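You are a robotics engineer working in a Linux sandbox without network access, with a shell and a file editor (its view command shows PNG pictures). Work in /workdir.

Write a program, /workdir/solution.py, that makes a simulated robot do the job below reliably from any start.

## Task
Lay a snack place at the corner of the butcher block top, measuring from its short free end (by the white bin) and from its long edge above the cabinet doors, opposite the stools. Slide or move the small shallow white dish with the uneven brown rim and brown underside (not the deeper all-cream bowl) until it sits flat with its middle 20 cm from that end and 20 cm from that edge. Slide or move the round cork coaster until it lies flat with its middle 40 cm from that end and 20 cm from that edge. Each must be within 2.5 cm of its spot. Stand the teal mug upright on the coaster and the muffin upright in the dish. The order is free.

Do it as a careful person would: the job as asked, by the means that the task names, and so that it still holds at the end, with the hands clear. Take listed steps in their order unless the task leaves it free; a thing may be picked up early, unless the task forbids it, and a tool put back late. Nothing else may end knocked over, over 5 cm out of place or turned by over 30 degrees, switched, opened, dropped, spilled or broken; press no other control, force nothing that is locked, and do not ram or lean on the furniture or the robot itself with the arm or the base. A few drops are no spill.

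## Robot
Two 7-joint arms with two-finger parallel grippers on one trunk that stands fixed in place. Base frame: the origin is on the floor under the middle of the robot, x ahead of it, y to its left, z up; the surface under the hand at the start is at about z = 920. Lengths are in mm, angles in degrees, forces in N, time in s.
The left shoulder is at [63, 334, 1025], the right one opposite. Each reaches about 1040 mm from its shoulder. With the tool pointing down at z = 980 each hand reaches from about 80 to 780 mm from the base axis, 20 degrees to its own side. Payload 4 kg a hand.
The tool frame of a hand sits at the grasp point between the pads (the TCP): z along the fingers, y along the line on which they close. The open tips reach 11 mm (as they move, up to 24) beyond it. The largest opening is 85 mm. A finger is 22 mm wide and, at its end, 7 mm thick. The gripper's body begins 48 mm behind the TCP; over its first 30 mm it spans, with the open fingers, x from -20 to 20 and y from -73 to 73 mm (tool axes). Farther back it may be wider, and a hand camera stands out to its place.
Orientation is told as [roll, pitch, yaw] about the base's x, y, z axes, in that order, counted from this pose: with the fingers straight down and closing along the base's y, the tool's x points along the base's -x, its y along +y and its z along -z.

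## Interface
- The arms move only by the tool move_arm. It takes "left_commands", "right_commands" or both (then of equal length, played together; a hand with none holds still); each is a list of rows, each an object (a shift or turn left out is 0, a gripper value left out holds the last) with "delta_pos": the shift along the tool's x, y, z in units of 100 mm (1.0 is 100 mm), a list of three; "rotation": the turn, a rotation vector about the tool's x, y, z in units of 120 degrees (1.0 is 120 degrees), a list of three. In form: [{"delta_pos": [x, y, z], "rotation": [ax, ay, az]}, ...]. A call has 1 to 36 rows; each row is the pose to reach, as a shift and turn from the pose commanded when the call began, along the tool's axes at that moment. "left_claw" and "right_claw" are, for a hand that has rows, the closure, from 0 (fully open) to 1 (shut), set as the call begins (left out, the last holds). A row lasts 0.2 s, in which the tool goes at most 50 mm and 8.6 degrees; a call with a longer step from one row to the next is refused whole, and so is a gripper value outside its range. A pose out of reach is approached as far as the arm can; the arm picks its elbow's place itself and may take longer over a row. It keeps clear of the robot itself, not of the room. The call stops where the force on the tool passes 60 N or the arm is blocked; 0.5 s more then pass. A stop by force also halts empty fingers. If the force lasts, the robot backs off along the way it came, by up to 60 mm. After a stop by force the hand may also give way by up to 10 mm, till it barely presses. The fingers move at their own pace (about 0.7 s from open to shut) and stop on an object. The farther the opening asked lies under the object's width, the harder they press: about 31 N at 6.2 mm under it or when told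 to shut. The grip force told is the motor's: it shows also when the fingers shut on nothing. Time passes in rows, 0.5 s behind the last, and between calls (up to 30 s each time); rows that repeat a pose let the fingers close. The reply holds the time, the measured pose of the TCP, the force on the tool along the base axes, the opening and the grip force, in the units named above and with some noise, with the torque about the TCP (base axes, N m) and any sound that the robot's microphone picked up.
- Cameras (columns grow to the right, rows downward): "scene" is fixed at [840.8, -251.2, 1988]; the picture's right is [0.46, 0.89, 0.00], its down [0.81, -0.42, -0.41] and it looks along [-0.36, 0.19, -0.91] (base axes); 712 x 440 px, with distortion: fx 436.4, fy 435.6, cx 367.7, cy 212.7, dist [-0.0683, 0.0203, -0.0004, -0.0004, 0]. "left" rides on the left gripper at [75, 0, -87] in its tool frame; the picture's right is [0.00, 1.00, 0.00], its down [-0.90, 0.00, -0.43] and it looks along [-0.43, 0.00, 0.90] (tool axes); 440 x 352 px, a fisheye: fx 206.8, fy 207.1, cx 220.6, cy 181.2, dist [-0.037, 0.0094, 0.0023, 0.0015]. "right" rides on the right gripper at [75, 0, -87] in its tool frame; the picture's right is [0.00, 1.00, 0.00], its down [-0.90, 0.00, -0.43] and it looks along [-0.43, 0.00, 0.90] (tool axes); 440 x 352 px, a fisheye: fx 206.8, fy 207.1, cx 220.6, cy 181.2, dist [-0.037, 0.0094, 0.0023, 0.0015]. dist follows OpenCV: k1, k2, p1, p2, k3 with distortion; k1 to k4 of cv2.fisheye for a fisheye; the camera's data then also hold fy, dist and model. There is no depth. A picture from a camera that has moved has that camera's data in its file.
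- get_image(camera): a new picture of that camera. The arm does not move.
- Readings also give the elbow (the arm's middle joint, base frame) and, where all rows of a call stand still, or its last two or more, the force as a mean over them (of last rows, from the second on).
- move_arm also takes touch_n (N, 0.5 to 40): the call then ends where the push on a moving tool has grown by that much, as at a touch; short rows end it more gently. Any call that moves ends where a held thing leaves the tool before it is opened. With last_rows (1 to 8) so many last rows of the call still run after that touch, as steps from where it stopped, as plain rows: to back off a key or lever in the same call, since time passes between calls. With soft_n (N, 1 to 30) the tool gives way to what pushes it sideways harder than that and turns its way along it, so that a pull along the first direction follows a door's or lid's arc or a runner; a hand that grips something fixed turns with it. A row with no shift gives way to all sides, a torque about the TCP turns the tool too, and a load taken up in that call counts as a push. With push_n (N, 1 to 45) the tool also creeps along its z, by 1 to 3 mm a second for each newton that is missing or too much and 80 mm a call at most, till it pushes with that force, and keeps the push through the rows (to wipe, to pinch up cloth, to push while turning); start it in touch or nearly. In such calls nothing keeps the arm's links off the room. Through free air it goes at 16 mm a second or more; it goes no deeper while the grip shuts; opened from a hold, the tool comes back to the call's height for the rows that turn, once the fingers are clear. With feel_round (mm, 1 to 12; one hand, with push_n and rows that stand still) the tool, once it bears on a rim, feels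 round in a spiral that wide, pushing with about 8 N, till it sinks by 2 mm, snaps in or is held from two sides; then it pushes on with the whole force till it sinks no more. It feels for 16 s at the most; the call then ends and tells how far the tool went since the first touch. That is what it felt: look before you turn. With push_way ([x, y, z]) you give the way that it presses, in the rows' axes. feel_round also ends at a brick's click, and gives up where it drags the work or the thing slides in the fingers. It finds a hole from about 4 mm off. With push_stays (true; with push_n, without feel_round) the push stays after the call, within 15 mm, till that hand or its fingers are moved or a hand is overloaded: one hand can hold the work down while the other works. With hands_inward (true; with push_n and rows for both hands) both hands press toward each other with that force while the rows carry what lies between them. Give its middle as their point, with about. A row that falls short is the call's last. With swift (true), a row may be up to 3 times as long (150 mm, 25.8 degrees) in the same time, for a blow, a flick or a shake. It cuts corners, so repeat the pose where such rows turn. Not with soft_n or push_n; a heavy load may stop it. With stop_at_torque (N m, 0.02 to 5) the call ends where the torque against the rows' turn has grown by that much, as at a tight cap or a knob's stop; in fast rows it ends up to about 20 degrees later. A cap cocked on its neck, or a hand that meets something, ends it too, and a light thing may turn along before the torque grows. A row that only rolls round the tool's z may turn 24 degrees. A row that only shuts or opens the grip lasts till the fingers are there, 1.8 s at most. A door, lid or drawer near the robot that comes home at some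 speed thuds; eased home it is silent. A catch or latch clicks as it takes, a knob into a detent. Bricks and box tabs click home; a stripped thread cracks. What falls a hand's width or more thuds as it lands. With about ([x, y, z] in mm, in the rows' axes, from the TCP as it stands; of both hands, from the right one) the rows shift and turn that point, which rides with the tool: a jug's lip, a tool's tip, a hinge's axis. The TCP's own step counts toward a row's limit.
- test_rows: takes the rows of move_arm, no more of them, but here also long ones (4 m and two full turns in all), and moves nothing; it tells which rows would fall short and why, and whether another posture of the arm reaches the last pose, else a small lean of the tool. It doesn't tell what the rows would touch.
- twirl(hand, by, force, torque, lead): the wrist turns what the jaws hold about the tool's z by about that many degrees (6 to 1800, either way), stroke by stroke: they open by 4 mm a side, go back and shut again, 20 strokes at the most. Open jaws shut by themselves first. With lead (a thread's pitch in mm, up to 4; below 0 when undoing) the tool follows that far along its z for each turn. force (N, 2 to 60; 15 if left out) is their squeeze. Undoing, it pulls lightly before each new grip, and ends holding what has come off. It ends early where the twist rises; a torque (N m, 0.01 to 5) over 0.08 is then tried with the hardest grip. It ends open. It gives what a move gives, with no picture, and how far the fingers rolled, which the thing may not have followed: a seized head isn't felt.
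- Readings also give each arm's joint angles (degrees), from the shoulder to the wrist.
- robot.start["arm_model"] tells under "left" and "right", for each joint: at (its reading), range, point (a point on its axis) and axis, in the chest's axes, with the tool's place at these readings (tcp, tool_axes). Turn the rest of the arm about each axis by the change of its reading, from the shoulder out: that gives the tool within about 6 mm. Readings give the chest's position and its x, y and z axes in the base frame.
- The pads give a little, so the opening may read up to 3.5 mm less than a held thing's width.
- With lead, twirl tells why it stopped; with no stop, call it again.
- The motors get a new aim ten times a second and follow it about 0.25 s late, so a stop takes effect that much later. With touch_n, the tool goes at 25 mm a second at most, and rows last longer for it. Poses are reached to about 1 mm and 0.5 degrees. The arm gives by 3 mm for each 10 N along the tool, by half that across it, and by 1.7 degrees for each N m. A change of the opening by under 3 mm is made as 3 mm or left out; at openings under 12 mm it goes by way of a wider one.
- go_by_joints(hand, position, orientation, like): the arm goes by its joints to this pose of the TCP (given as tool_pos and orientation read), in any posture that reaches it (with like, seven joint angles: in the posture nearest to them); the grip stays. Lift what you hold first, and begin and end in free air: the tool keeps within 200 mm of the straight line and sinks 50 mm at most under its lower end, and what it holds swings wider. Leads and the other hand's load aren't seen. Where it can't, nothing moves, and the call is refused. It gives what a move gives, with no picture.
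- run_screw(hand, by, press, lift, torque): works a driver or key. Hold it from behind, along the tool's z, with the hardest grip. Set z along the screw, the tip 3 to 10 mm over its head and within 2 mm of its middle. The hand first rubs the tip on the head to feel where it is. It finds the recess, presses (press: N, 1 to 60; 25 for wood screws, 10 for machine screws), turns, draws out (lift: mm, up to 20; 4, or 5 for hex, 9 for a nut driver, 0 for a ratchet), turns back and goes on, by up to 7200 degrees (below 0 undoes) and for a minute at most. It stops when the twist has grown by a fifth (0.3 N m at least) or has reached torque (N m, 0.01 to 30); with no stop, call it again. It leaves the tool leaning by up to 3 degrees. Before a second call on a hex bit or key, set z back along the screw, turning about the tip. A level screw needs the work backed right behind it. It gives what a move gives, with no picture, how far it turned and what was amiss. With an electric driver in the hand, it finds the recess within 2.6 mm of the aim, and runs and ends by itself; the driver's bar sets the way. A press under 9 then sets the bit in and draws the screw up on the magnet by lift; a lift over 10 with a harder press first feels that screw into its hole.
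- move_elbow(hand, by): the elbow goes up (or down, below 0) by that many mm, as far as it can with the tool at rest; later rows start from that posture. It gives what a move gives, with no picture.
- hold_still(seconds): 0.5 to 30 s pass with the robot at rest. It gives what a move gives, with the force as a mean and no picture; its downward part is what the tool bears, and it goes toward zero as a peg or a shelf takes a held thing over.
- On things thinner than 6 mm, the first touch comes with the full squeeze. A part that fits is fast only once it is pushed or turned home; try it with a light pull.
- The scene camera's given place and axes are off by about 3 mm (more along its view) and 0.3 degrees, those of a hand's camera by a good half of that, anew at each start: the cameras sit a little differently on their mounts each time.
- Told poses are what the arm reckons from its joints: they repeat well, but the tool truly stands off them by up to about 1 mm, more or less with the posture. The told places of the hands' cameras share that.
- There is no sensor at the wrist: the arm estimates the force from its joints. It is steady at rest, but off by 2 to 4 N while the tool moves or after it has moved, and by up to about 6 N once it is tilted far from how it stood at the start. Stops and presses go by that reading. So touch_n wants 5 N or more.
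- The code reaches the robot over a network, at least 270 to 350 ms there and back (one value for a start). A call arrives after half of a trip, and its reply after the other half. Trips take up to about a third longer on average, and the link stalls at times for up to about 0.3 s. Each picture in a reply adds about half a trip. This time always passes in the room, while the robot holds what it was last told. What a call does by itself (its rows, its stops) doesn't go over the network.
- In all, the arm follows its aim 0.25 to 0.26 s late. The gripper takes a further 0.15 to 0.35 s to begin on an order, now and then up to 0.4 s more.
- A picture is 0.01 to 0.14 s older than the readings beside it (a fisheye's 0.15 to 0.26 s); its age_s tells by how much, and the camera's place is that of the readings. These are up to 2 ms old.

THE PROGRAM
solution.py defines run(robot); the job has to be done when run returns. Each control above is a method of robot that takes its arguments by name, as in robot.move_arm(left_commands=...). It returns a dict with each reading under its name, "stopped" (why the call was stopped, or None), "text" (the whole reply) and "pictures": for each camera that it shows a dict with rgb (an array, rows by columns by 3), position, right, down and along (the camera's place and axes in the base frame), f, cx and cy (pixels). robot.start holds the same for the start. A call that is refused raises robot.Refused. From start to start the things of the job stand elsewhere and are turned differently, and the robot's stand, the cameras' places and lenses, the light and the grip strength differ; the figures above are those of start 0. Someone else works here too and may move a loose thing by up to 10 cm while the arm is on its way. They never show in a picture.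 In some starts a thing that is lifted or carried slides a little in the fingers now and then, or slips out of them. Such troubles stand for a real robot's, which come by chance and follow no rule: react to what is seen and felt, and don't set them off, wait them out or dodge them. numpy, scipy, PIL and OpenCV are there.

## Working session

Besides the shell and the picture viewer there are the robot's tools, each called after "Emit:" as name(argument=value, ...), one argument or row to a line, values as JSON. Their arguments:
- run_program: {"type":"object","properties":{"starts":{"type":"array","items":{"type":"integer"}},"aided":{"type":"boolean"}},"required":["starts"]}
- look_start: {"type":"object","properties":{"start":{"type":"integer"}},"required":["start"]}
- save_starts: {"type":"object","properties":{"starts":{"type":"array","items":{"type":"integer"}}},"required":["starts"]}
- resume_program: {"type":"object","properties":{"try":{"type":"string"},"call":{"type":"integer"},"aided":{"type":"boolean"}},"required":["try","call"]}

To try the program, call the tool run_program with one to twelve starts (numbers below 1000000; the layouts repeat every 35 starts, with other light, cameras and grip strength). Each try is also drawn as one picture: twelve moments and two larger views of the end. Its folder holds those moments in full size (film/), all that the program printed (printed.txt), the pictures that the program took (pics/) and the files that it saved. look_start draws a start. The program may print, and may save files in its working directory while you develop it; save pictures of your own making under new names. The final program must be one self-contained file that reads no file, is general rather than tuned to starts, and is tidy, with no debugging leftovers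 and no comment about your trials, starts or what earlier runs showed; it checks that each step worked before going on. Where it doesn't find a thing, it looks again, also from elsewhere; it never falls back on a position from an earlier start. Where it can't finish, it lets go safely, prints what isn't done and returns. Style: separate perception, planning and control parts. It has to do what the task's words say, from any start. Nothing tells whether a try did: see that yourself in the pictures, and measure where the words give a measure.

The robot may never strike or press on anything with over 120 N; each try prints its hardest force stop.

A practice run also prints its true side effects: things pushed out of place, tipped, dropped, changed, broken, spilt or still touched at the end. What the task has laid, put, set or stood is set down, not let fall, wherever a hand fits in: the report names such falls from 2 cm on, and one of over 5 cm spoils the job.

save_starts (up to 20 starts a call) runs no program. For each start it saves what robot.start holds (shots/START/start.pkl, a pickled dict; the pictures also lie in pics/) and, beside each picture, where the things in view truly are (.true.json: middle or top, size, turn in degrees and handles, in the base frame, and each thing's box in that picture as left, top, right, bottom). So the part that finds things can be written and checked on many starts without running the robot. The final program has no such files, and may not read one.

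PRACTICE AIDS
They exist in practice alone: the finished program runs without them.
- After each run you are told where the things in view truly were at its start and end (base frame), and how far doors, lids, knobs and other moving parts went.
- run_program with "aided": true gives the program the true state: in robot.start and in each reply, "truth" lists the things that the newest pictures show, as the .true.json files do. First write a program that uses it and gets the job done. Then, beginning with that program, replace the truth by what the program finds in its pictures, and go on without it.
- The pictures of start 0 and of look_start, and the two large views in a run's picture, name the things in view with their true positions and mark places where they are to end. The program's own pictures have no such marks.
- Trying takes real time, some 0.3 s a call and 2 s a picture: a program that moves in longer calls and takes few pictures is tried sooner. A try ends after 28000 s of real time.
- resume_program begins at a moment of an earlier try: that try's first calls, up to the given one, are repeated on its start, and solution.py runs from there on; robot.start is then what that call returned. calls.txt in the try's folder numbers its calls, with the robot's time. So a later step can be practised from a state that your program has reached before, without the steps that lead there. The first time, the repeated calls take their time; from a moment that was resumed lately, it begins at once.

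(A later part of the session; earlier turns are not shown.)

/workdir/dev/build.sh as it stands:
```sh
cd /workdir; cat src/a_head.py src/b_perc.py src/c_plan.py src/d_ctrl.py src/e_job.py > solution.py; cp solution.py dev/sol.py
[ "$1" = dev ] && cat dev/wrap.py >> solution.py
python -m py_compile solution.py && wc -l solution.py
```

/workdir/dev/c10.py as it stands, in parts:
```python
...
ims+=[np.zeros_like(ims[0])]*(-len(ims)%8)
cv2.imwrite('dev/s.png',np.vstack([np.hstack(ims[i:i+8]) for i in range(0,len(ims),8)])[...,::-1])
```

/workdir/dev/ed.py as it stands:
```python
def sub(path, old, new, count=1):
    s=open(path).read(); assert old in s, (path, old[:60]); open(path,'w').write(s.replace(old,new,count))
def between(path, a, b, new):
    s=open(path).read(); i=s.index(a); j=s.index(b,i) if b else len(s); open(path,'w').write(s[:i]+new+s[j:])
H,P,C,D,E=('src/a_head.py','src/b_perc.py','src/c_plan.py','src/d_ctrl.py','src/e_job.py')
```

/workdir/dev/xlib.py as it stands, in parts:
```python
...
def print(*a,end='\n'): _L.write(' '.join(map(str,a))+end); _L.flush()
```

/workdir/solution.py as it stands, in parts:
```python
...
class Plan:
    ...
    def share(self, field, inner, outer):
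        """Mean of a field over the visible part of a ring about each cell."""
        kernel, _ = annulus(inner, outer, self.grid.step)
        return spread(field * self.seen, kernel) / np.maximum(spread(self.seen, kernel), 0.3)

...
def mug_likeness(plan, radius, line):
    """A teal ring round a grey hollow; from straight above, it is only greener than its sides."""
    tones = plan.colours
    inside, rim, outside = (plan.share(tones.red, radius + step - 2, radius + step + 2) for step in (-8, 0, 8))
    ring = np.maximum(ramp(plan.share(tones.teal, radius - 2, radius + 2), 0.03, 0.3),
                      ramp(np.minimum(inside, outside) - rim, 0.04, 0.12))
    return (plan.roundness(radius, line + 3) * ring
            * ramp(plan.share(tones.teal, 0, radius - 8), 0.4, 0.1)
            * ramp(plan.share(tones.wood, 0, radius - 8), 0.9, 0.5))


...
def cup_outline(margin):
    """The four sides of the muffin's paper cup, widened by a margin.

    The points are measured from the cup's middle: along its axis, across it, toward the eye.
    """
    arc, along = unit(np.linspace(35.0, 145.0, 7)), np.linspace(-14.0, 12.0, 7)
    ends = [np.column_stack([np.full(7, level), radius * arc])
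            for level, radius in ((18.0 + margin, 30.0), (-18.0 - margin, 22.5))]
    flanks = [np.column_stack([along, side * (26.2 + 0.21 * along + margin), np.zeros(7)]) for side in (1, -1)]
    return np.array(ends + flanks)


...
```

```bash
cd /workdir; python - <<'EOF'
import sys; sys.path.insert(0,'dev')
from ed import *
sub(P,'''    inside, rim, outside = (plan.share(tones.red, radius + step - 2, radius + step + 2) for step in (-8, 0, 8))
''','''    inside, rim, outside = (plan.share(tones.red, r - 2, r + 2) for r in (radius - 8, radius, radius + 8))
''')
sub(P,'''    flanks = [np.column_stack([along, side * (26.2 + 0.21 * along + margin), np.zeros(7)]) for side in (1, -1)]
''','''    half_width = 26.2 + 0.21 * along + margin
    flanks = [np.column_stack([along, side * half_width, np.zeros(7)]) for side in (1, -1)]
''')
EOF
bash dev/build.sh; awk 'length>110{print FILENAME": "FNR": "length}' solution.py; python dev/l4.py '032_start13' | tail -3; rm -rf dev/src_v3; cp -r src dev/src_v3; md5sum solution.py; tail -5 solution.py
```

```text
1370 solution.py
ok 032_start13 16 0.71 2 [2.0, -0.0] 89
ok 032_start13 22 0.75 4 [2.0, 0.0] 88
dde7792204aec34885c977300844c597  solution.py
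    except Setback as setback:
        print(f"The hands aren't parked: {setback}.")
    unmet = job.unmet()
    print("Not done: " + "; ".join(GOAL_WORDS[name] for name in unmet) + "." if unmet
          else "The snack place is laid.")
```

Emit:
run_program(
  starts=[1000,1001,1002,1003,1004,1005,1006,1007,1008,1009,1010,1011],
)

```text
start 1000: the program ran to its end; ended at 318 s after 156 calls; force stops 0; side effects: none; picture: runs/035_start1000/film.png
truly, at the start (base frame, mm): game dish middle [484.0, 65.0, 941.0], turned 128.0 degrees; butcher block top top [680.0, -220.0, 920.0], turned 90.0 degrees; coaster middle [560.0, -200.0, 923.0], turned 90.0 degrees; mug middle [327.0, -383.0, 968.0], turned -159.0 degrees; muffin middle [705.0, -186.0, 957.0], turned 63.0 degrees; sponge middle [510.0, -290.0, 934.0]; spoon middle [621.0, -390.0, 923.0], turned 98.0 degrees
truly, at the end (base frame, mm): game dish middle [373.0, 314.0, 941.0], turned 153.0 degrees; butcher block top top [680.0, -220.0, 920.0], turned 90.0 degrees; coaster middle [375.0, 111.0, 923.0], turned 130.0 degrees; mug middle [377.0, 94.0, 975.0], turned -94.0 degrees; muffin middle [376.0, 318.0, 964.0], turned 114.0 degrees; jerky pouch middle [315.0, -1055.0, 1020.0], turned -180.0 degrees; wooden catch-all bowl middle [315.0, -1100.0, 970.0], turned 90.0 degrees
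The snack place is laid.

start 1001: the program ran to its end; ended at 323 s after 165 calls; force stops 0; side effects: none; picture: runs/035_start1001/film.png
truly, at the start (base frame, mm): game dish middle [613.0, 168.0, 941.0], turned 180.0 degrees; butcher block top top [680.0, -270.0, 920.0], turned 90.0 degrees; coaster middle [560.0, -250.0, 923.0], turned 90.0 degrees; mug middle [224.0, -150.0, 968.0], turned 61.0 degrees; muffin middle [673.0, -197.0, 957.0], turned -170.0 degrees; sponge middle [510.0, -340.0, 934.0]; spoon middle [621.0, -440.0, 923.0], turned 98.0 degrees; bowl middle [600.0, -580.0, 951.0], turned 90.0 degrees
truly, at the end (base frame, mm): game dish middle [371.0, 262.0, 941.0], turned -160.0 degrees; butcher block top top [680.0, -270.0, 920.0], turned 90.0 degrees; coaster middle [370.0, 55.0, 923.0], turned 132.0 degrees; mug middle [371.0, 71.0, 975.0], turned 90.0 degrees; muffin middle [373.0, 263.0, 964.0], turned -122.0 degrees
Looking afresh: the muffin is no longer where it was seen.
The snack place is laid.

start 1002: the program ran to its end; ended at 282 s after 147 calls; force stops 0; side effects: none; picture: runs/035_start1002/film.png
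truly, at the start (base frame, mm): game dish middle [554.0, 18.0, 941.0], turned -8.0 degrees; butcher block top top [830.0, -220.0, 920.0], turned 90.0 degrees; coaster middle [710.0, -200.0, 923.0], turned 90.0 degrees; mug middle [520.0, -152.0, 968.0], turned -52.0 degrees; muffin middle [906.0, 17.0, 957.0], turned 95.0 degrees; sponge middle [660.0, -290.0, 934.0]
truly, at the end (base frame, mm): game dish middle [526.0, 309.0, 941.0], turned 21.0 degrees; butcher block top top [830.0, -220.0, 920.0], turned 90.0 degrees; coaster middle [527.0, 103.0, 923.0], turned 121.0 degrees; mug middle [545.0, 93.0, 975.0], turned -35.0 degrees; muffin middle [529.0, 313.0, 964.0], turned 127.0 degrees
The snack place is laid.

start 1003: the program ran to its end; ended at 392 s after 199 calls; force stops 0; side effects: none; picture: runs/035_start1003/film.png
truly, at the start (base frame, mm): game dish middle [448.0, 193.0, 941.0], turned 37.0 degrees; butcher block top top [780.0, -220.0, 920.0], turned 90.0 degrees; coaster middle [660.0, -200.0, 923.0], turned 90.0 degrees; mug middle [341.0, -408.0, 968.0], turned 1.0 degrees; muffin middle [885.0, -276.0, 957.0], turned -99.0 degrees; sponge middle [610.0, -290.0, 934.0]; spoon middle [721.0, -390.0, 923.0], turned 98.0 degrees
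truly, at the end (base frame, mm): game dish middle [477.0, 311.0, 941.0], turned 52.0 degrees; butcher block top top [780.0, -220.0, 920.0], turned 90.0 degrees; coaster middle [471.0, 110.0, 923.0], turned 123.0 degrees; mug middle [482.0, 126.0, 975.0], turned 65.0 degrees; muffin middle [479.0, 313.0, 964.0], turned -39.0 degrees; jerky pouch middle [415.0, -1055.0, 1020.0], turned -180.0 degrees; mints pouch middle [400.0, -1100.0, 1017.0], turned -180.0 degrees
Looking afresh: the muffin shifted in the fingers.
The snack place is laid.

start 1004: the program ran to its end; ended at 336 s after 171 calls; force stops 0; side effects: none; picture: runs/035_start1004/film.png
truly, at the start (base frame, mm): game dish middle [584.0, 215.0, 941.0], turned 99.0 degrees; butcher block top top [780.0, -270.0, 920.0], turned 90.0 degrees; coaster middle [660.0, -250.0, 923.0], turned 90.0 degrees; mug middle [556.0, -485.0, 968.0], turned 68.0 degrees; muffin middle [557.0, -67.0, 957.0], turned -126.0 degrees; sponge middle [610.0, -340.0, 934.0]
truly, at the end (base frame, mm): game dish middle [478.0, 263.0, 941.0], turned 103.0 degrees; butcher block top top [780.0, -270.0, 920.0], turned 90.0 degrees; coaster middle [470.0, 61.0, 923.0], turned 125.0 degrees; mug middle [461.0, 76.0, 975.0], turned 133.0 degrees; muffin middle [480.0, 265.0, 964.0], turned -96.0 degrees
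The snack place is laid.

start 1005: the program ran to its end; ended at 1149 s after 536 calls; force stops 0; side effects: muffin tipped; muffin on the floor; picture: runs/035_start1005/film.png
truly, at the start (base frame, mm): game dish middle [610.0, 324.0, 941.0], turned 172.0 degrees; butcher block top top [830.0, -170.0, 920.0], turned 90.0 degrees; coaster middle [710.0, -150.0, 923.0], turned 90.0 degrees; mug middle [599.0, -407.0, 968.0], turned -16.0 degrees; muffin middle [726.0, 15.0, 957.0], turned 154.0 degrees; sponge middle [660.0, -240.0, 934.0]
truly, at the end (base frame, mm): game dish middle [526.0, 353.0, 941.0], turned 172.0 degrees; butcher block top top [830.0, -170.0, 920.0], turned 90.0 degrees; coaster middle [522.0, 158.0, 923.0], turned 119.0 degrees; mug middle [544.0, 167.0, 975.0], turned 29.0 degrees; jerky pouch middle [465.0, -1005.0, 1020.0], turned -180.0 degrees
Looking afresh: the muffin slipped out of the fingers.
Not done: the muffin upright in the dish.

start 1006: the program ran to its end; ended at 325 s after 164 calls; force stops 0; side effects: none; picture: runs/035_start1006/film.png
truly, at the start (base frame, mm): game dish middle [744.0, 240.0, 941.0], turned -13.0 degrees; butcher block top top [830.0, -270.0, 920.0], turned 90.0 degrees; coaster middle [710.0, -250.0, 923.0], turned 90.0 degrees; mug middle [467.0, -468.0, 968.0], turned -46.0 degrees; muffin middle [715.0, 19.0, 957.0], turned -11.0 degrees
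truly, at the end (base frame, mm): game dish middle [526.0, 254.0, 941.0], turned -18.0 degrees; butcher block top top [830.0, -270.0, 920.0], turned 90.0 degrees; coaster middle [525.0, 57.0, 923.0], turned 123.0 degrees; mug middle [545.0, 58.0, 975.0], turned 11.0 degrees; muffin middle [531.0, 254.0, 964.0], turned 13.0 degrees
Looking afresh: the coaster is no longer where it was seen.
The snack place is laid.

start 1007: the program ran to its end; ended at 386 s after 198 calls; force stops 0; side effects: none; picture: runs/035_start1007/film.png
truly, at the start (base frame, mm): game dish middle [689.0, 32.0, 941.0], turned 164.0 degrees; butcher block top top [830.0, -270.0, 920.0], turned 90.0 degrees; coaster middle [710.0, -250.0, 923.0], turned 90.0 degrees; mug middle [530.0, -373.0, 968.0], turned -169.0 degrees; muffin middle [617.0, -125.0, 957.0], turned -60.0 degrees
truly, at the end (base frame, mm): game dish middle [525.0, 258.0, 941.0], turned -179.0 degrees; butcher block top top [830.0, -270.0, 920.0], turned 90.0 degrees; coaster middle [527.0, 51.0, 923.0], turned 119.0 degrees; mug middle [514.0, 35.0, 975.0], turned -128.0 degrees; muffin middle [524.0, 257.0, 964.0], turned -37.0 degrees
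Looking afresh: the muffin is no longer where it was seen.
Looking afresh: the muffin shifted in the fingers.
The snack place is laid.

start 1008: the program ran to its end; ended at 300 s after 148 calls; force stops 0; side effects: none; picture: runs/035_start1008/film.png
truly, at the start (base frame, mm): game dish middle [578.0, 124.0, 941.0], turned 123.0 degrees; butcher block top top [680.0, -370.0, 920.0], turned 90.0 degrees; coaster middle [560.0, -350.0, 923.0], turned 90.0 degrees; mug middle [239.0, -374.0, 968.0], turned -79.0 degrees; muffin middle [519.0, -224.0, 957.0], turned 76.0 degrees; sponge middle [510.0, -440.0, 934.0]; spoon middle [621.0, -540.0, 923.0], turned 98.0 degrees
truly, at the end (base frame, mm): game dish middle [371.0, 156.0, 941.0], turned 114.0 degrees; butcher block top top [680.0, -370.0, 920.0], turned 90.0 degrees; coaster middle [368.0, -44.0, 923.0], turned 135.0 degrees; mug middle [383.0, -50.0, 975.0], turned -27.0 degrees; muffin middle [374.0, 156.0, 964.0], turned 119.0 degrees; bowl middle [600.0, -680.0, 951.0], turned 90.0 degrees
The snack place is laid.

start 1009: the program ran to its end; ended at 356 s after 175 calls; force stops 0; side effects: muffin broken; picture: runs/035_start1009/film.png
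truly, at the start (base frame, mm): game dish middle [423.0, 41.0, 941.0], turned -135.0 degrees; butcher block top top [680.0, -220.0, 920.0], turned 90.0 degrees; coaster middle [560.0, -200.0, 923.0], turned 90.0 degrees; mug middle [233.0, -180.0, 968.0], turned 126.0 degrees; muffin middle [699.0, -168.0, 957.0], turned 80.0 degrees; sponge middle [510.0, -290.0, 934.0]; spoon middle [621.0, -390.0, 923.0], turned 98.0 degrees; bowl middle [600.0, -530.0, 951.0], turned 90.0 degrees
truly, at the end (base frame, mm): game dish middle [373.0, 311.0, 941.0], turned -119.0 degrees; butcher block top top [680.0, -220.0, 920.0], turned 90.0 degrees; coaster middle [373.0, 109.0, 923.0], turned 130.0 degrees; mug middle [359.0, 112.0, 975.0], turned 163.0 degrees; muffin middle [380.0, 314.0, 964.0], turned 130.0 degrees; jerky pouch middle [315.0, -1055.0, 1020.0], turned -180.0 degrees; wooden catch-all bowl middle [315.0, -1100.0, 970.0], turned 90.0 degrees
Looking afresh: the dish is no longer where it was seen.
The snack place is laid.

start 1010: the program ran to its end; ended at 311 s after 155 calls; force stops 0; side effects: none; picture: runs/035_start1010/film.png
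truly, at the start (base frame, mm): game dish middle [576.0, -8.0, 941.0], turned 96.0 degrees; butcher block top top [780.0, -220.0, 920.0], turned 90.0 degrees; coaster middle [660.0, -200.0, 923.0], turned 90.0 degrees; mug middle [376.0, -323.0, 968.0], turned -124.0 degrees; muffin middle [754.0, 148.0, 957.0], turned -159.0 degrees; sponge middle [610.0, -290.0, 934.0]
truly, at the end (base frame, mm): game dish middle [476.0, 307.0, 941.0], turned 125.0 degrees; butcher block top top [780.0, -220.0, 920.0], turned 90.0 degrees; coaster middle [469.0, 105.0, 923.0], turned 124.0 degrees; mug middle [473.0, 89.0, 975.0], turned -82.0 degrees; muffin middle [478.0, 307.0, 964.0], turned -148.0 degrees
The snack place is laid.

start 1011: the program ran to its end; ended at 329 s after 167 calls; force stops 0; side effects: none; picture: runs/035_start1011/film.png
truly, at the start (base frame, mm): game dish middle [497.0, -60.0, 941.0], turned 163.0 degrees; butcher block top top [780.0, -220.0, 920.0], turned 90.0 degrees; coaster middle [660.0, -200.0, 923.0], turned 90.0 degrees; mug middle [381.0, -301.0, 968.0], turned -36.0 degrees; muffin middle [679.0, -49.0, 957.0], turned -167.0 degrees; sponge middle [610.0, -290.0, 934.0]; spoon middle [721.0, -390.0, 923.0], turned 98.0 degrees
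truly, at the end (base frame, mm): game dish middle [473.0, 305.0, 941.0], turned -166.0 degrees; butcher block top top [780.0, -220.0, 920.0], turned 90.0 degrees; coaster middle [471.0, 107.0, 923.0], turned 124.0 degrees; mug middle [486.0, 110.0, 975.0], turned 5.0 degrees; muffin middle [473.0, 303.0, 964.0], turned -140.0 degrees
Looking afresh: the dish is no longer where it was seen.
The snack place is laid.
```

View /workdir/runs/035_start1005/film.png

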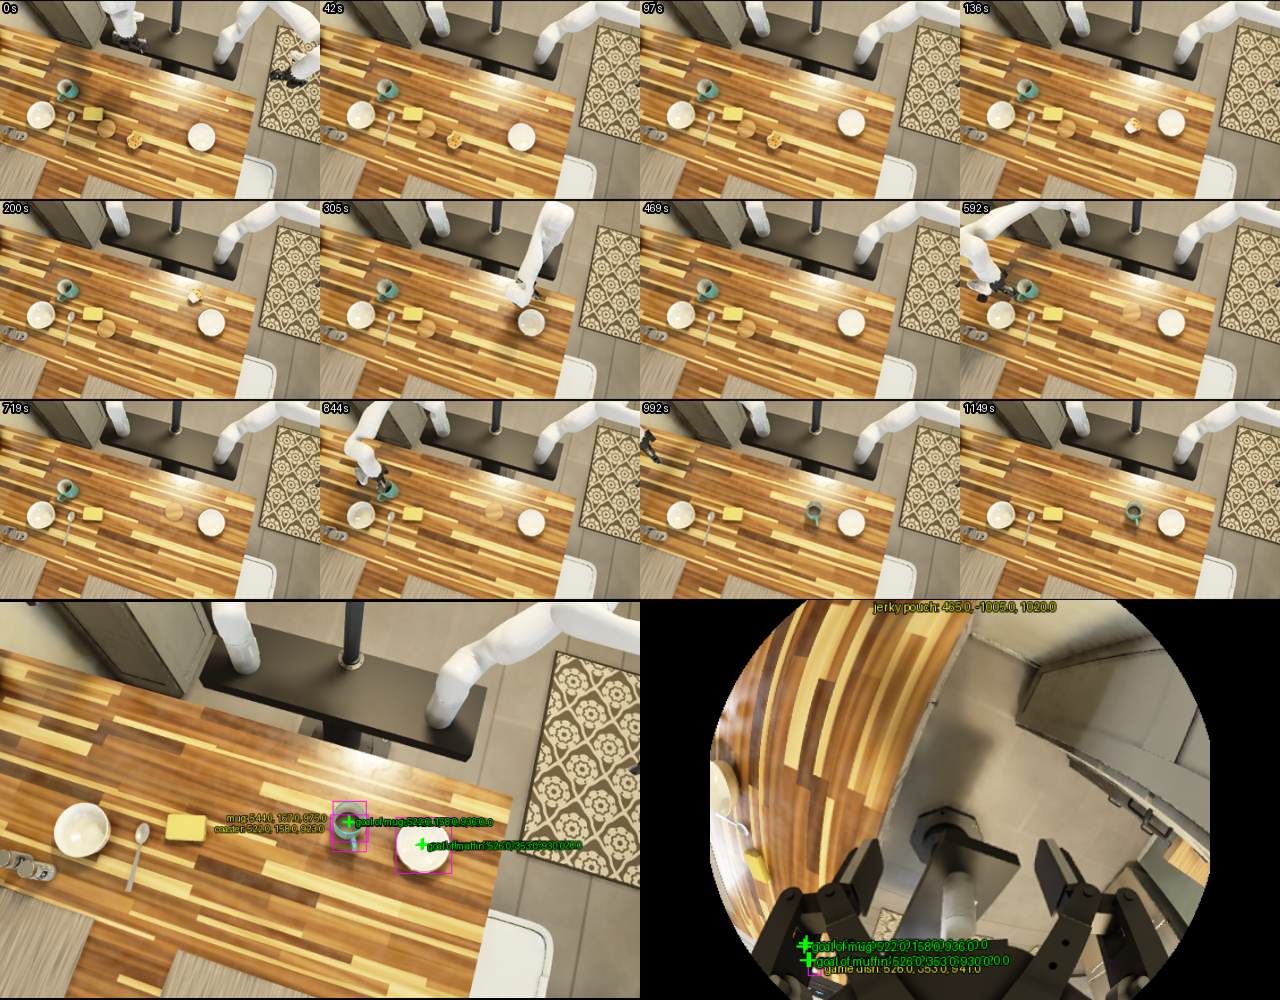

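```bash
cd /workdir; ls runs/035_start1005 runs/035_start1005/film; ls runs/035_start1005/pics | head -60 | tr '\n' ' '; sed -n 55,100p runs/035_start1005/calls.txt | cut -c1-260; echo; sed -n 60,125p runs/035_start1009/calls.txt | cut -c1-260
```

```text
runs/035_start1005:
calls.txt
film
film.png
pics
printed.txt
solution.py

runs/035_start1005/film:
00_0s.png
01_42s.png
02_97s.png
03_136s.png
04_200s.png
05_305s.png
06_469s.png
07_592s.png
08_719s.png
09_844s.png
10_992s.png
11_1149s.png
000_left.json 000_left.png 000_right.json 000_right.png 000_scene.json 000_scene.png 009_scene.json 009_scene.png 013_left.json 013_left.png 017_left.json 017_left.png 020_left.json 020_left.png 029_right.json 029_right.png 033_right.json 033_right.png 042_left.json 042_left.png 044_left.json 044_left.png 056_left.json 056_left.png 060_scene.json 060_scene.png 065_left.json 065_left.png 067_left.json 067_left.png 073_left.json 073_left.png 076_left.json 076_left.png 078_left.json 078_left.png 079_left.json 079_left.png 087_scene.json 087_scene.png 092_left.json 092_left.png 121_left.json 121_left.png 126_scene.json 126_scene.png 130_left.json 130_left.png 156_left.json 156_left.png 161_scene.json 161_scene.png 165_left.json 165_left.png 192_left.json 192_left.png 195_left.json 195_left.png 199_left.json 199_left.png 55 118.5 s move_arm
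56 118.8 s get_image
57 121.5 s move_arm
58 121.8 s get_image
59 125.3 s move_arm
60 125.7 s get_image
61 126.3 s get_image
62 127.9 s move_arm
63 129.6 s move_arm
64 132.7 s go_by_joints
65 135.8 s go_by_joints
66 136.9 s move_arm
67 137.2 s get_image
68 140.5 s go_by_joints
69 143.4 s go_by_joints
70 144.6 s move_arm
71 144.9 s get_image
72 151.3 s go_by_joints
73 152.3 s move_arm
74 154.4 s move_arm
75 157.7 s move_arm
76 159.2 s move_arm
77 160.6 s move_arm
78 162.2 s move_arm
79 163.4 s move_arm
80 165.0 s move_arm
81 165.9 s move_arm
82 167.2 s move_arm
83 168.4 s move_arm
84 169.7 s move_arm
85 171.0 s move_arm
86 172.4 s move_arm
87 173.7 s move_arm
88 174.9 s move_arm
89 176.8 s move_arm
90 181.5 s move_arm
91 182.4 s move_arm
92 184.0 s move_arm
93 186.2 s move_arm
94 189.1 s go_by_joints
95 190.2 s move_arm
96 190.5 s get_image
97 195.4 s go_by_joints
98 198.3 s go_by_joints
99 199.3 s move_arm
100 199.6 s get_image

60 136.0 s move_arm
61 138.6 s go_by_joints
62 141.2 s go_by_joints
63 142.3 s move_arm
64 142.7 s get_image
65 145.5 s go_by_joints
66 148.2 s go_by_joints
67 149.3 s move_arm
68 149.7 s get_image
69 154.6 s go_by_joints
70 157.5 s go_by_joints
71 158.6 s move_arm
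72 159.0 s get_image
73 160.9 s move_arm
74 161.3 s get_image
75 162.6 s move_arm
76 165.8 s move_arm
77 167.2 s move_arm
78 168.2 s move_arm
79 169.4 s move_arm
80 170.6 s move_arm
81 173.0 s move_arm
82 174.2 s move_arm
83 174.6 s get_image
84 177.5 s move_arm
85 177.9 s get_image
86 178.4 s get_image
87 184.1 s move_arm
88 184.5 s get_image
89 185.8 s move_arm
90 186.2 s get_image
91 189.1 s move_arm
92 189.5 s get_image
93 192.1 s move_arm
94 193.8 s move_arm
95 196.1 s move_arm
96 199.6 s go_by_joints
97 202.6 s go_by_joints
98 206.4 s go_by_joints
99 207.5 s move_arm
100 210.2 s go_by_joints
101 212.8 s go_by_joints
102 213.9 s move_arm
103 214.3 s get_image
104 217.2 s go_by_joints
105 219.8 s go_by_joints
106 220.9 s move_arm
107 221.3 s get_image
108 225.8 s go_by_joints
109 228.9 s go_by_joints
110 230.8 s move_arm
111 231.2 s get_image
112 233.7 s move_arm
113 234.1 s get_image
114 235.4 s move_arm
115 236.9 s move_arm
116 239.7 s move_arm
117 241.8 s move_arm
118 248.5 s move_arm
119 250.4 s move_arm
120 251.5 s move_arm
121 253.8 s move_arm
122 257.2 s go_by_joints
123 261.0 s go_by_joints
124 262.9 s move_arm
125 266.1 s go_by_joints
```

```bash
cd /workdir; cat > dev/pics.py <<'EOF'
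import sys,glob,cv2,numpy as np
run=sys.argv[1]; fs=sorted(glob.glob(f'runs/{run}/pics/*.png')); a,b=int(sys.argv[2]),int(sys.argv[3])
fs=[f for f in fs if a<=int(f.split('/')[-1][:3])<=b and (len(sys.argv)<5 or sys.argv[4] in f.split('/')[-1])]; ims=[]
for f in fs:
    im=cv2.imread(f); im=cv2.resize(im,(int(im.shape[1]*288/im.shape[0]),288)); cv2.putText(im,f.split('/')[-1][:-4],(4,16),0,.55,(255,0,255),2); ims.append(im)
rows=[[]]
for im in ims:
    if sum(x.shape[1] for x in rows[-1])+im.shape[1]>1560: rows.append([])
    rows[-1].append(im)
rows=[np.hstack(r) for r in rows]; W=max(r.shape[1] for r in rows)
cv2.imwrite('dev/s.png',np.vstack([np.pad(r,((0,0),(0,W-r.shape[1]),(0,0))) for r in rows]))
EOF
python dev/pics.py 035_start1005 73 200; sed -n 100,175p runs/035_start1005/calls.txt | awk '{printf "%s:%s:%s  ",$1,$2,$4}'; ls runs/035_start1005/pics | grep png | tr '\n' ' ' | cut -c1-700
```

```text
100:199.6:get_image  101:203.0:go_by_joints  102:205.9:go_by_joints  103:207.0:move_arm  104:207.4:get_image  105:213.3:go_by_joints  106:214.4:move_arm  107:216.5:move_arm  108:219.8:move_arm  109:221.4:move_arm  110:222.7:move_arm  111:224.3:move_arm  112:225.6:move_arm  113:227.1:move_arm  114:228.4:move_arm  115:229.9:move_arm  116:231.2:move_arm  117:232.5:move_arm  118:233.8:move_arm  119:235.2:move_arm  120:237.0:move_arm  121:240.3:move_arm  122:242.0:move_arm  123:243.4:move_arm  124:245.9:move_arm  125:249.1:go_by_joints  126:250.1:move_arm  127:250.4:get_image  128:255.3:go_by_joints  129:258.3:go_by_joints  130:259.3:move_arm  131:259.7:get_image  132:262.9:go_by_joints  133:265.5:go_by_joints  134:266.6:move_arm  135:267.0:get_image  136:273.4:go_by_joints  137:274.4:move_arm  138:276.5:move_arm  139:279.8:move_arm  140:281.3:move_arm  141:282.5:move_arm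  142:284.1:move_arm  143:285.4:move_arm  144:286.9:move_arm  145:288.1:move_arm  146:289.6:move_arm  147:290.9:move_arm  148:292.3:move_arm  149:293.6:move_arm  150:295.0:move_arm  151:296.3:move_arm  152:298.2:move_arm  153:301.3:move_arm  154:302.9:move_arm  155:304.6:move_arm  156:307.1:move_arm  157:310.2:go_by_joints  158:311.3:move_arm  159:311.6:get_image  160:315.8:go_by_joints  161:316.9:move_arm  162:317.2:get_image  163:322.6:go_by_joints  164:323.7:move_arm  165:324.0:get_image  166:329.2:go_by_joints  167:332.5:go_by_joints  168:333.6:move_arm  169:336.5:go_by_joints  170:339.4:go_by_joints  171:340.5:move_arm  172:340.8:get_image  173:343.5:go_by_joints  174:344.6:move_arm  175:344.9:get_image  000_left.png 000_right.png 000_scene.png 009_scene.png 013_left.png 017_left.png 020_left.png 029_right.png 033_right.png 042_left.png 044_left.png 056_left.png 060_scene.png 065_left.png 067_left.png 073_left.png 076_left.png 078_left.png 079_left.png 087_scene.png 092_left.png 121_left.png 126_scene.png 130_left.png 156_left.png 161_scene.png 165_left.png 192_left.png 195_left.png 199_left.png 207_right.png 210_right.png 215_left.png 219_left.png 226_right.png 230_right.png 233_scene.png 237_left.png 245_right.png 248_right.png 253_left.png 257_left.png 264_right.png 267_right.png 273_left.png 276_left.png 284_right.png 287_right.png 290_right.png 292_right.png 309_left.png 313_scene.png 3
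```

View /workdir/dev/s.png

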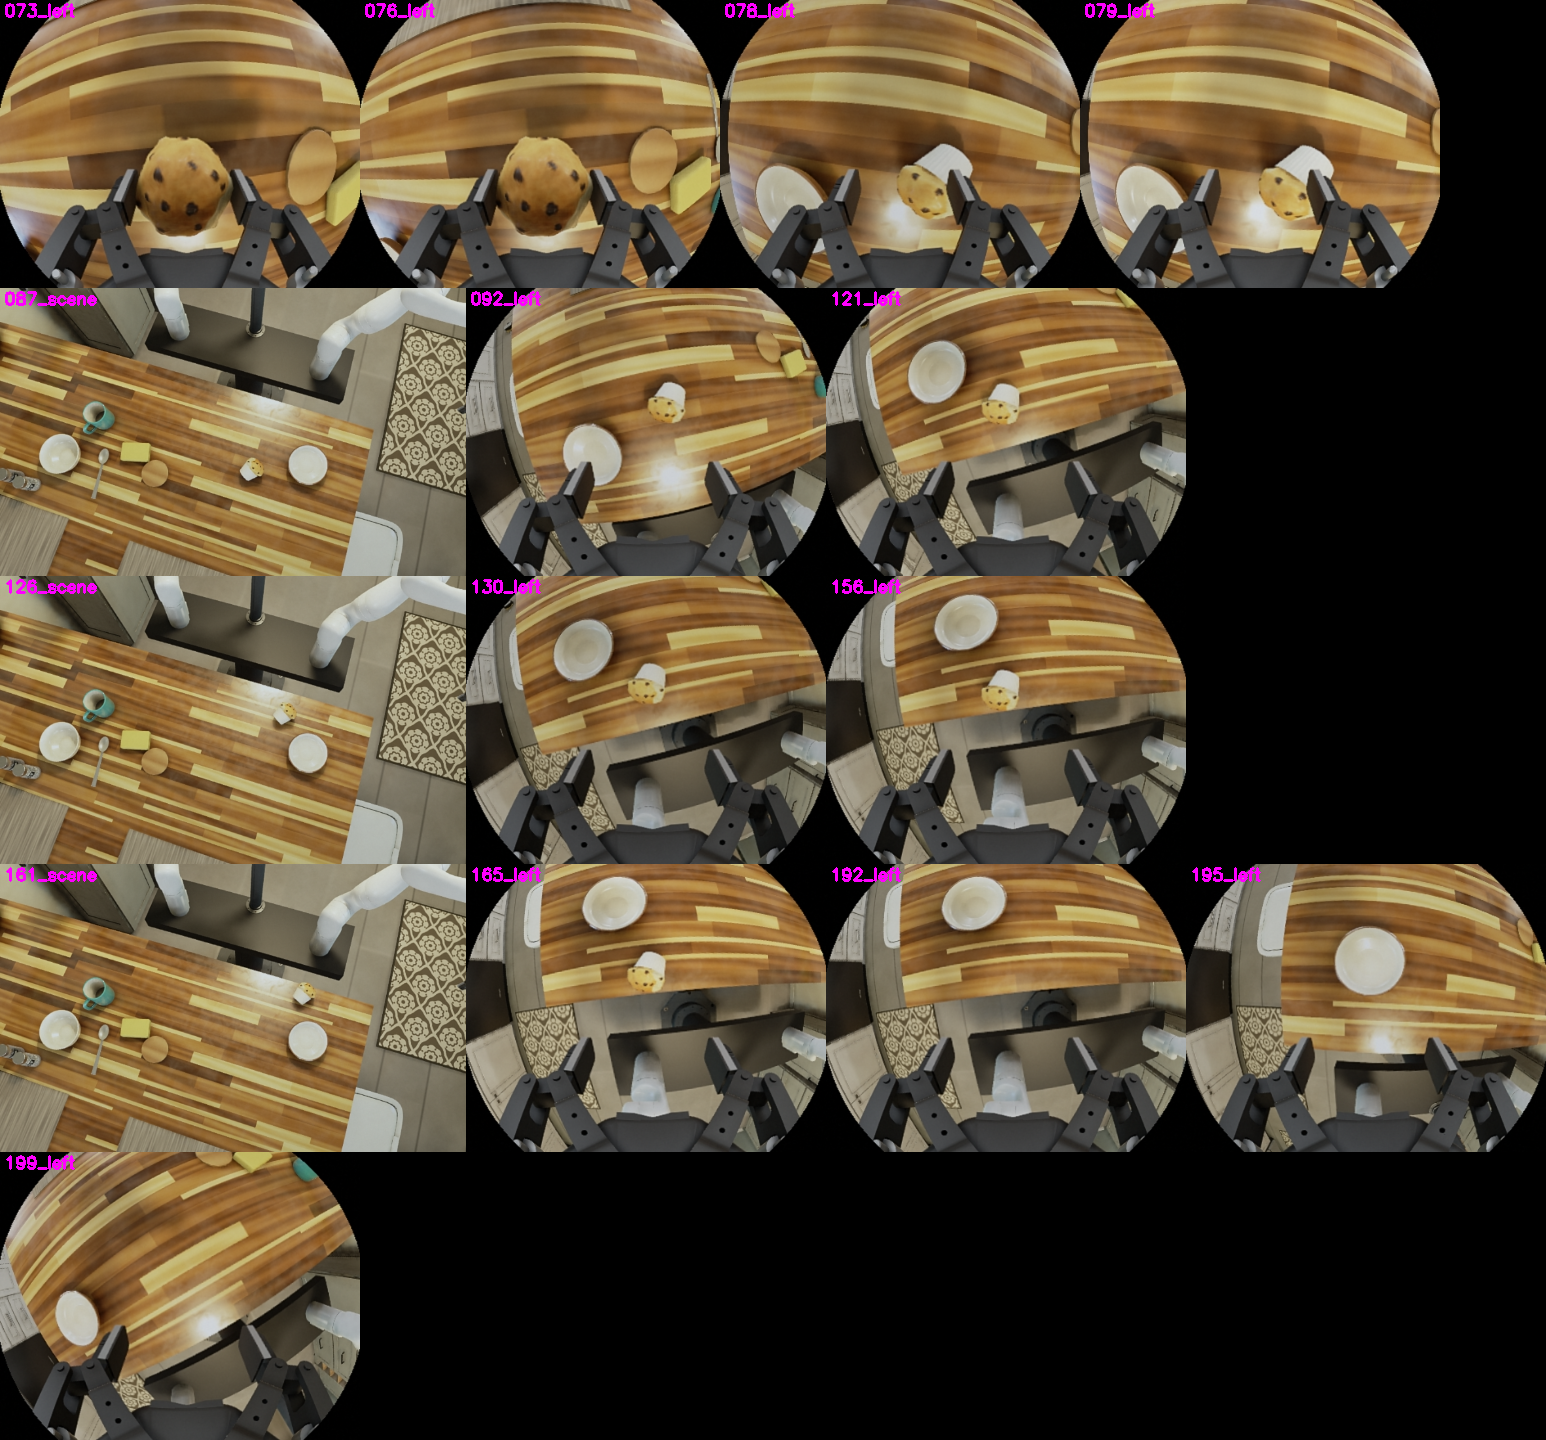

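```bash
cd /workdir; python dev/pics.py 035_start1009 85 130 left; cat runs/035_start1009/printed.txt; bash dev/build.sh dev
```

```text
Looking afresh: the dish is no longer where it was seen.
The snack place is laid.
1418 solution.py
```

View /workdir/dev/s.png

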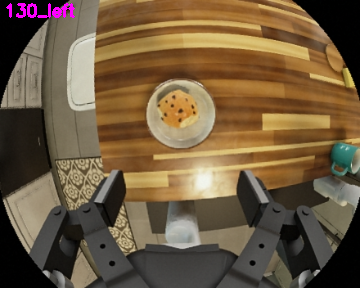

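Emit:
run_program(
  starts=[1009],
  aided=true,
)

```text
start 1009: the program ran to its end; ended at 386 s after 198 calls; force stops 0; side effects: none; picture: runs/036_start1009/film.png
truly, at the start (base frame, mm): game dish middle [423.0, 41.0, 941.0], turned -135.0 degrees; butcher block top top [680.0, -220.0, 920.0], turned 90.0 degrees; coaster middle [560.0, -200.0, 923.0], turned 90.0 degrees; mug middle [233.0, -180.0, 968.0], turned 126.0 degrees; muffin middle [699.0, -168.0, 957.0], turned 80.0 degrees; sponge middle [510.0, -290.0, 934.0]; spoon middle [621.0, -390.0, 923.0], turned 98.0 degrees; bowl middle [600.0, -530.0, 951.0], turned 90.0 degrees
truly, at the end (base frame, mm): game dish middle [374.0, 313.0, 941.0], turned -116.0 degrees; butcher block top top [680.0, -220.0, 920.0], turned 90.0 degrees; coaster middle [371.0, 111.0, 923.0], turned 130.0 degrees; mug middle [357.0, 114.0, 975.0], turned 160.0 degrees; muffin middle [379.0, 316.0, 964.0], turned 124.0 degrees; jerky pouch middle [315.0, -1055.0, 1020.0], turned -180.0 degrees; wooden catch-all bowl middle [315.0, -1100.0, 970.0], turned 90.0 degrees
Looking afresh: the muffin slipped out of the fingers.
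Looking afresh: the muffin shifted in the fingers.
The snack place is laid.
```

```bash
cd /workdir; ls runs/035_start1009/pics | grep png | tr '\n' ' '; echo; head -c 1200 runs/035_start1009/calls.txt; cat > solution.py <<'EOF'
def run(robot):
    s = robot.start
    for h in ("left", "right"):
        print(h, s[h + "_tool_pos"], s[h + "_orientation"], s[h + "_width"], s[h + "_finger_force"], s[h + "_wrist_force"])
    print(s.get("stopped"), [t for t in (s.get("truth") or []) if isinstance(t, dict) and t.get("name") == "muffin"])
EOF
```

```text
000_left.png 000_right.png 000_scene.png 010_scene.png 014_left.png 018_left.png 027_right.png 031_right.png 035_right.png 039_right.png 041_right.png 049_scene.png 054_left.png 064_right.png 066_right.png 084_left.png 089_scene.png 094_right.png 096_right.png 106_right.png 109_right.png 110_right.png 112_right.png 114_right.png 117_right.png 130_left.png 134_scene.png 138_right.png 141_right.png 158_left.png 163_scene.png 168_left.png 171_left.png 176_left.png 178_left.png 179_scene.png 181_left.png 190_left.png 194_scene.png 198_left.png 201_left.png 204_left.png 209_scene.png 
1 4.2 s go_by_joints
2 9.3 s go_by_joints
3 10.3 s move_arm
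4 14.8 s go_by_joints
5 20.1 s go_by_joints
6 21.2 s move_arm
7 21.6 s get_image
8 26.0 s go_by_joints
9 27.1 s move_arm
10 27.4 s get_image
11 32.2 s go_by_joints
12 33.3 s move_arm
13 33.7 s get_image
14 37.1 s go_by_joints
15 40.5 s go_by_joints
16 41.6 s move_arm
17 44.5 s go_by_joints
18 47.5 s go_by_joints
19 48.5 s move_arm
20 48.9 s get_image
21 52.8 s go_by_joints
22 53.9 s move_arm
23 54.2 s get_image
24 57.5 s go_by_joints
25 58.6 s move_arm
26 59.0 s get_image
27 65.5 s go_by_joints
28 67.2 s move_arm
29 67.5 s get_image
30 69.7 s move_arm
31 70.1 s get_image
32 71.3 s move_arm
33 73.0 s move_arm
34 76.2 s go_by_joints
35 79.8 s go_by_joints
36 81.9 s move_arm
37 82.3 s get_image
38 85.8 s go_by_joints
39 89.0 s go_by_joints
40 90.1 s move_arm
41 90.5 s get_image
42 95.1 s go_by_joints
43 98.3 s go_by_joints
44 99.4 s move_arm
45 103.0 s go_by_joints
46 106.6 s go_by_joints
47 108.5 s move_arm
48 108.9 s get_image
49 111.0 s move_arm
50 111.4 s get_image
51 112.7 s move_arm
52 115.9 s move_arm
53 117.6 s move_arm
54 121.2 s move_arm
55 122.8 s move_arm
56 125.3 s move_arm
57 128.2 s go_by_joints
58 131.3 s go_b
```

Emit:
resume_program(
  try="035_start1009",
  call=77,
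  aided=true,
)

```text
start 1009: the program ran to its end; ended at 167 s after 0 calls; force stops 0; side effects: muffin is still touched; picture: runs/037_start1009/film.png
truly, at the start (base frame, mm): game dish middle [423.0, 41.0, 941.0], turned -135.0 degrees; butcher block top top [680.0, -220.0, 920.0], turned 90.0 degrees; coaster middle [560.0, -200.0, 923.0], turned 90.0 degrees; mug middle [233.0, -180.0, 968.0], turned 126.0 degrees; muffin middle [699.0, -168.0, 957.0], turned 80.0 degrees; sponge middle [510.0, -290.0, 934.0]; spoon middle [621.0, -390.0, 923.0], turned 98.0 degrees; bowl middle [600.0, -530.0, 951.0], turned 90.0 degrees
truly, at the end (base frame, mm): game dish middle [373.0, 311.0, 941.0], turned -119.0 degrees; butcher block top top [680.0, -220.0, 920.0], turned 90.0 degrees; coaster middle [560.0, -200.0, 923.0], turned 90.0 degrees; mug middle [233.0, -180.0, 968.0], turned 126.0 degrees; muffin middle [700.0, -168.0, 958.0], turned 80.0 degrees; sponge middle [510.0, -290.0, 934.0]; spoon middle [621.0, -390.0, 923.0], turned 98.0 degrees; placemat middle [975.0, 45.0, 921.0], its own corners [[1145.0, -206.0, 922.0], [1150.0, 293.0, 922.0], [805.0, 296.0, 922.0], [800.0, -203.0, 922.0]], 100% lying open; bowl middle [600.0, -530.0, 951.0], turned 90.0 degrees; salt jar middle [730.0, -600.0, 966.0], turned 130.0 degrees; salt jar cap middle [730.0, -600.0, 1008.0], turned 130.0 degrees
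left [242.4, 735.7, 1190.7] [0.1, -0.1, -113.9] 85.2 0.1 [0.8, -0.3, 0.2]
right [696.2, -168.6, 971.7] [0.0, 18.2, -175.4] 64.4 6.7 [-2.2, 0.9, 3.7]
None [{'name': 'muffin', 'centre': [700.0, -168.0, 957.0], 'size': [75.0, 75.0, 75.0], 'yaw': 80.0, 'tilt': 0, 'foot_top_z': [920.0, 995.0]}]
```

Emit:
resume_program(
  try="035_start1009",
  call=78,
  aided=true,
)

```text
start 1009: the program ran to its end; ended at 168 s after 0 calls; force stops 0; side effects: muffin is still touched; picture: runs/038_start1009/film.png
truly, at the start (base frame, mm): game dish middle [423.0, 41.0, 941.0], turned -135.0 degrees; butcher block top top [680.0, -220.0, 920.0], turned 90.0 degrees; coaster middle [560.0, -200.0, 923.0], turned 90.0 degrees; mug middle [233.0, -180.0, 968.0], turned 126.0 degrees; muffin middle [699.0, -168.0, 957.0], turned 80.0 degrees; sponge middle [510.0, -290.0, 934.0]; spoon middle [621.0, -390.0, 923.0], turned 98.0 degrees; bowl middle [600.0, -530.0, 951.0], turned 90.0 degrees
truly, at the end (base frame, mm): game dish middle [373.0, 311.0, 941.0], turned -119.0 degrees; butcher block top top [680.0, -220.0, 920.0], turned 90.0 degrees; coaster middle [560.0, -200.0, 923.0], turned 90.0 degrees; mug middle [233.0, -180.0, 968.0], turned 126.0 degrees; muffin middle [700.0, -168.0, 958.0], turned 80.0 degrees; sponge middle [510.0, -290.0, 934.0]; spoon middle [621.0, -390.0, 923.0], turned 98.0 degrees; placemat middle [975.0, 45.0, 921.0], its own corners [[1145.0, -206.0, 922.0], [1150.0, 293.0, 922.0], [805.0, 296.0, 922.0], [800.0, -203.0, 922.0]], 100% lying open; bowl middle [600.0, -530.0, 951.0], turned 90.0 degrees; salt jar middle [730.0, -600.0, 966.0], turned 130.0 degrees; salt jar cap middle [730.0, -600.0, 1008.0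], turned 130.0 degrees
left [242.5, 735.7, 1190.7] [0.1, -0.1, -113.9] 85.2 0.1 [0.6, -0.6, 0.1]
right [696.4, -168.7, 969.3] [-0.2, 17.9, -175.4] 66.0 2.6 [-2.1, 1.2, 1.9]
stopped in row 2 (right hand): the held thing left the tool; the commanded pose is now the measured one [{'name': 'muffin', 'centre': [700.0, -168.0, 958.0], 'size': [75.0, 75.0, 75.0], 'yaw': 80.0, 'tilt': 0, 'foot_top_z': [920.0, 995.0]}]
```

Emit:
resume_program(
  try="035_start1009",
  call=80,
  aided=true,
)

```text
start 1009: the program ran to its end; ended at 171 s after 0 calls; force stops 0; side effects: muffin is still touched; picture: runs/039_start1009/film.png
truly, at the start (base frame, mm): game dish middle [423.0, 41.0, 941.0], turned -135.0 degrees; butcher block top top [680.0, -220.0, 920.0], turned 90.0 degrees; coaster middle [560.0, -200.0, 923.0], turned 90.0 degrees; mug middle [233.0, -180.0, 968.0], turned 126.0 degrees; muffin middle [699.0, -168.0, 957.0], turned 80.0 degrees; sponge middle [510.0, -290.0, 934.0]; spoon middle [621.0, -390.0, 923.0], turned 98.0 degrees; bowl middle [600.0, -530.0, 951.0], turned 90.0 degrees
truly, at the end (base frame, mm): game dish middle [373.0, 311.0, 941.0], turned -119.0 degrees; butcher block top top [680.0, -220.0, 920.0], turned 90.0 degrees; coaster middle [560.0, -200.0, 923.0], turned 90.0 degrees; mug middle [233.0, -180.0, 968.0], turned 126.0 degrees; muffin middle [700.0, -168.0, 958.0], turned 80.0 degrees; sponge middle [510.0, -290.0, 934.0]; spoon middle [621.0, -390.0, 923.0], turned 98.0 degrees; placemat middle [975.0, 45.0, 921.0], its own corners [[1145.0, -206.0, 922.0], [1150.0, 293.0, 922.0], [805.0, 296.0, 922.0], [800.0, -203.0, 922.0]], 100% lying open; bowl middle [600.0, -530.0, 951.0], turned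 90.0 degrees; salt jar middle [730.0, -600.0, 966.0], turned 130.0 degrees; salt jar cap middle [730.0, -600.0, 1008.0], turned 130.0 degrees
left [242.6, 735.7, 1190.7] [0.1, -0.1, -113.9] 85.2 0.1 [0.6, -0.5, 0.1]
right [696.2, -168.8, 969.1] [-0.2, 18.0, -175.4] 66.0 1.0 [-1.0, 0.6, 1.5]
None [{'name': 'muffin', 'centre': [700.0, -168.0, 958.0], 'size': [75.0, 75.0, 75.0], 'yaw': 80.0, 'tilt': 0, 'foot_top_z': [920.0, 995.0]}]
```

Emit:
resume_program(
  try="035_start1009",
  call=82,
  aided=true,
)

```text
start 1009: the program ran to its end; ended at 174 s after 0 calls; force stops 0; side effects: muffin broken; muffin is still touched; picture: runs/040_start1009/film.png
truly, at the start (base frame, mm): game dish middle [423.0, 41.0, 941.0], turned -135.0 degrees; butcher block top top [680.0, -220.0, 920.0], turned 90.0 degrees; coaster middle [560.0, -200.0, 923.0], turned 90.0 degrees; mug middle [233.0, -180.0, 968.0], turned 126.0 degrees; muffin middle [699.0, -168.0, 957.0], turned 80.0 degrees; sponge middle [510.0, -290.0, 934.0]; spoon middle [621.0, -390.0, 923.0], turned 98.0 degrees; bowl middle [600.0, -530.0, 951.0], turned 90.0 degrees
truly, at the end (base frame, mm): game dish middle [373.0, 311.0, 941.0], turned -119.0 degrees; butcher block top top [680.0, -220.0, 920.0], turned 90.0 degrees; coaster middle [560.0, -200.0, 923.0], turned 90.0 degrees; mug middle [233.0, -180.0, 968.0], turned 126.0 degrees; muffin middle [700.0, -168.0, 958.0], turned 80.0 degrees; sponge middle [510.0, -290.0, 934.0]; spoon middle [621.0, -390.0, 923.0], turned 98.0 degrees; placemat middle [975.0, 45.0, 921.0], its own corners [[1145.0, -206.0, 922.0], [1150.0, 293.0, 922.0], [805.0, 296.0, 922.0], [800.0, -203.0, 922.0]], 100% lying open; bowl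 middle [600.0, -530.0, 951.0], turned 90.0 degrees; salt jar middle [730.0, -600.0, 966.0], turned 130.0 degrees; salt jar cap middle [730.0, -600.0, 1008.0], turned 130.0 degrees
left [242.6, 735.7, 1190.7] [0.1, -0.1, -113.9] 85.2 0.1 [0.5, -0.5, 0.0]
right [695.8, -168.8, 968.1] [-0.3, 18.1, -175.4] 62.0 1.5 [0.4, -0.9, 1.0]
None [{'name': 'muffin', 'centre': [700.0, -168.0, 958.0], 'size': [75.0, 75.0, 75.0], 'yaw': 80.0, 'tilt': 0, 'foot_top_z': [920.0, 995.0]}]
```

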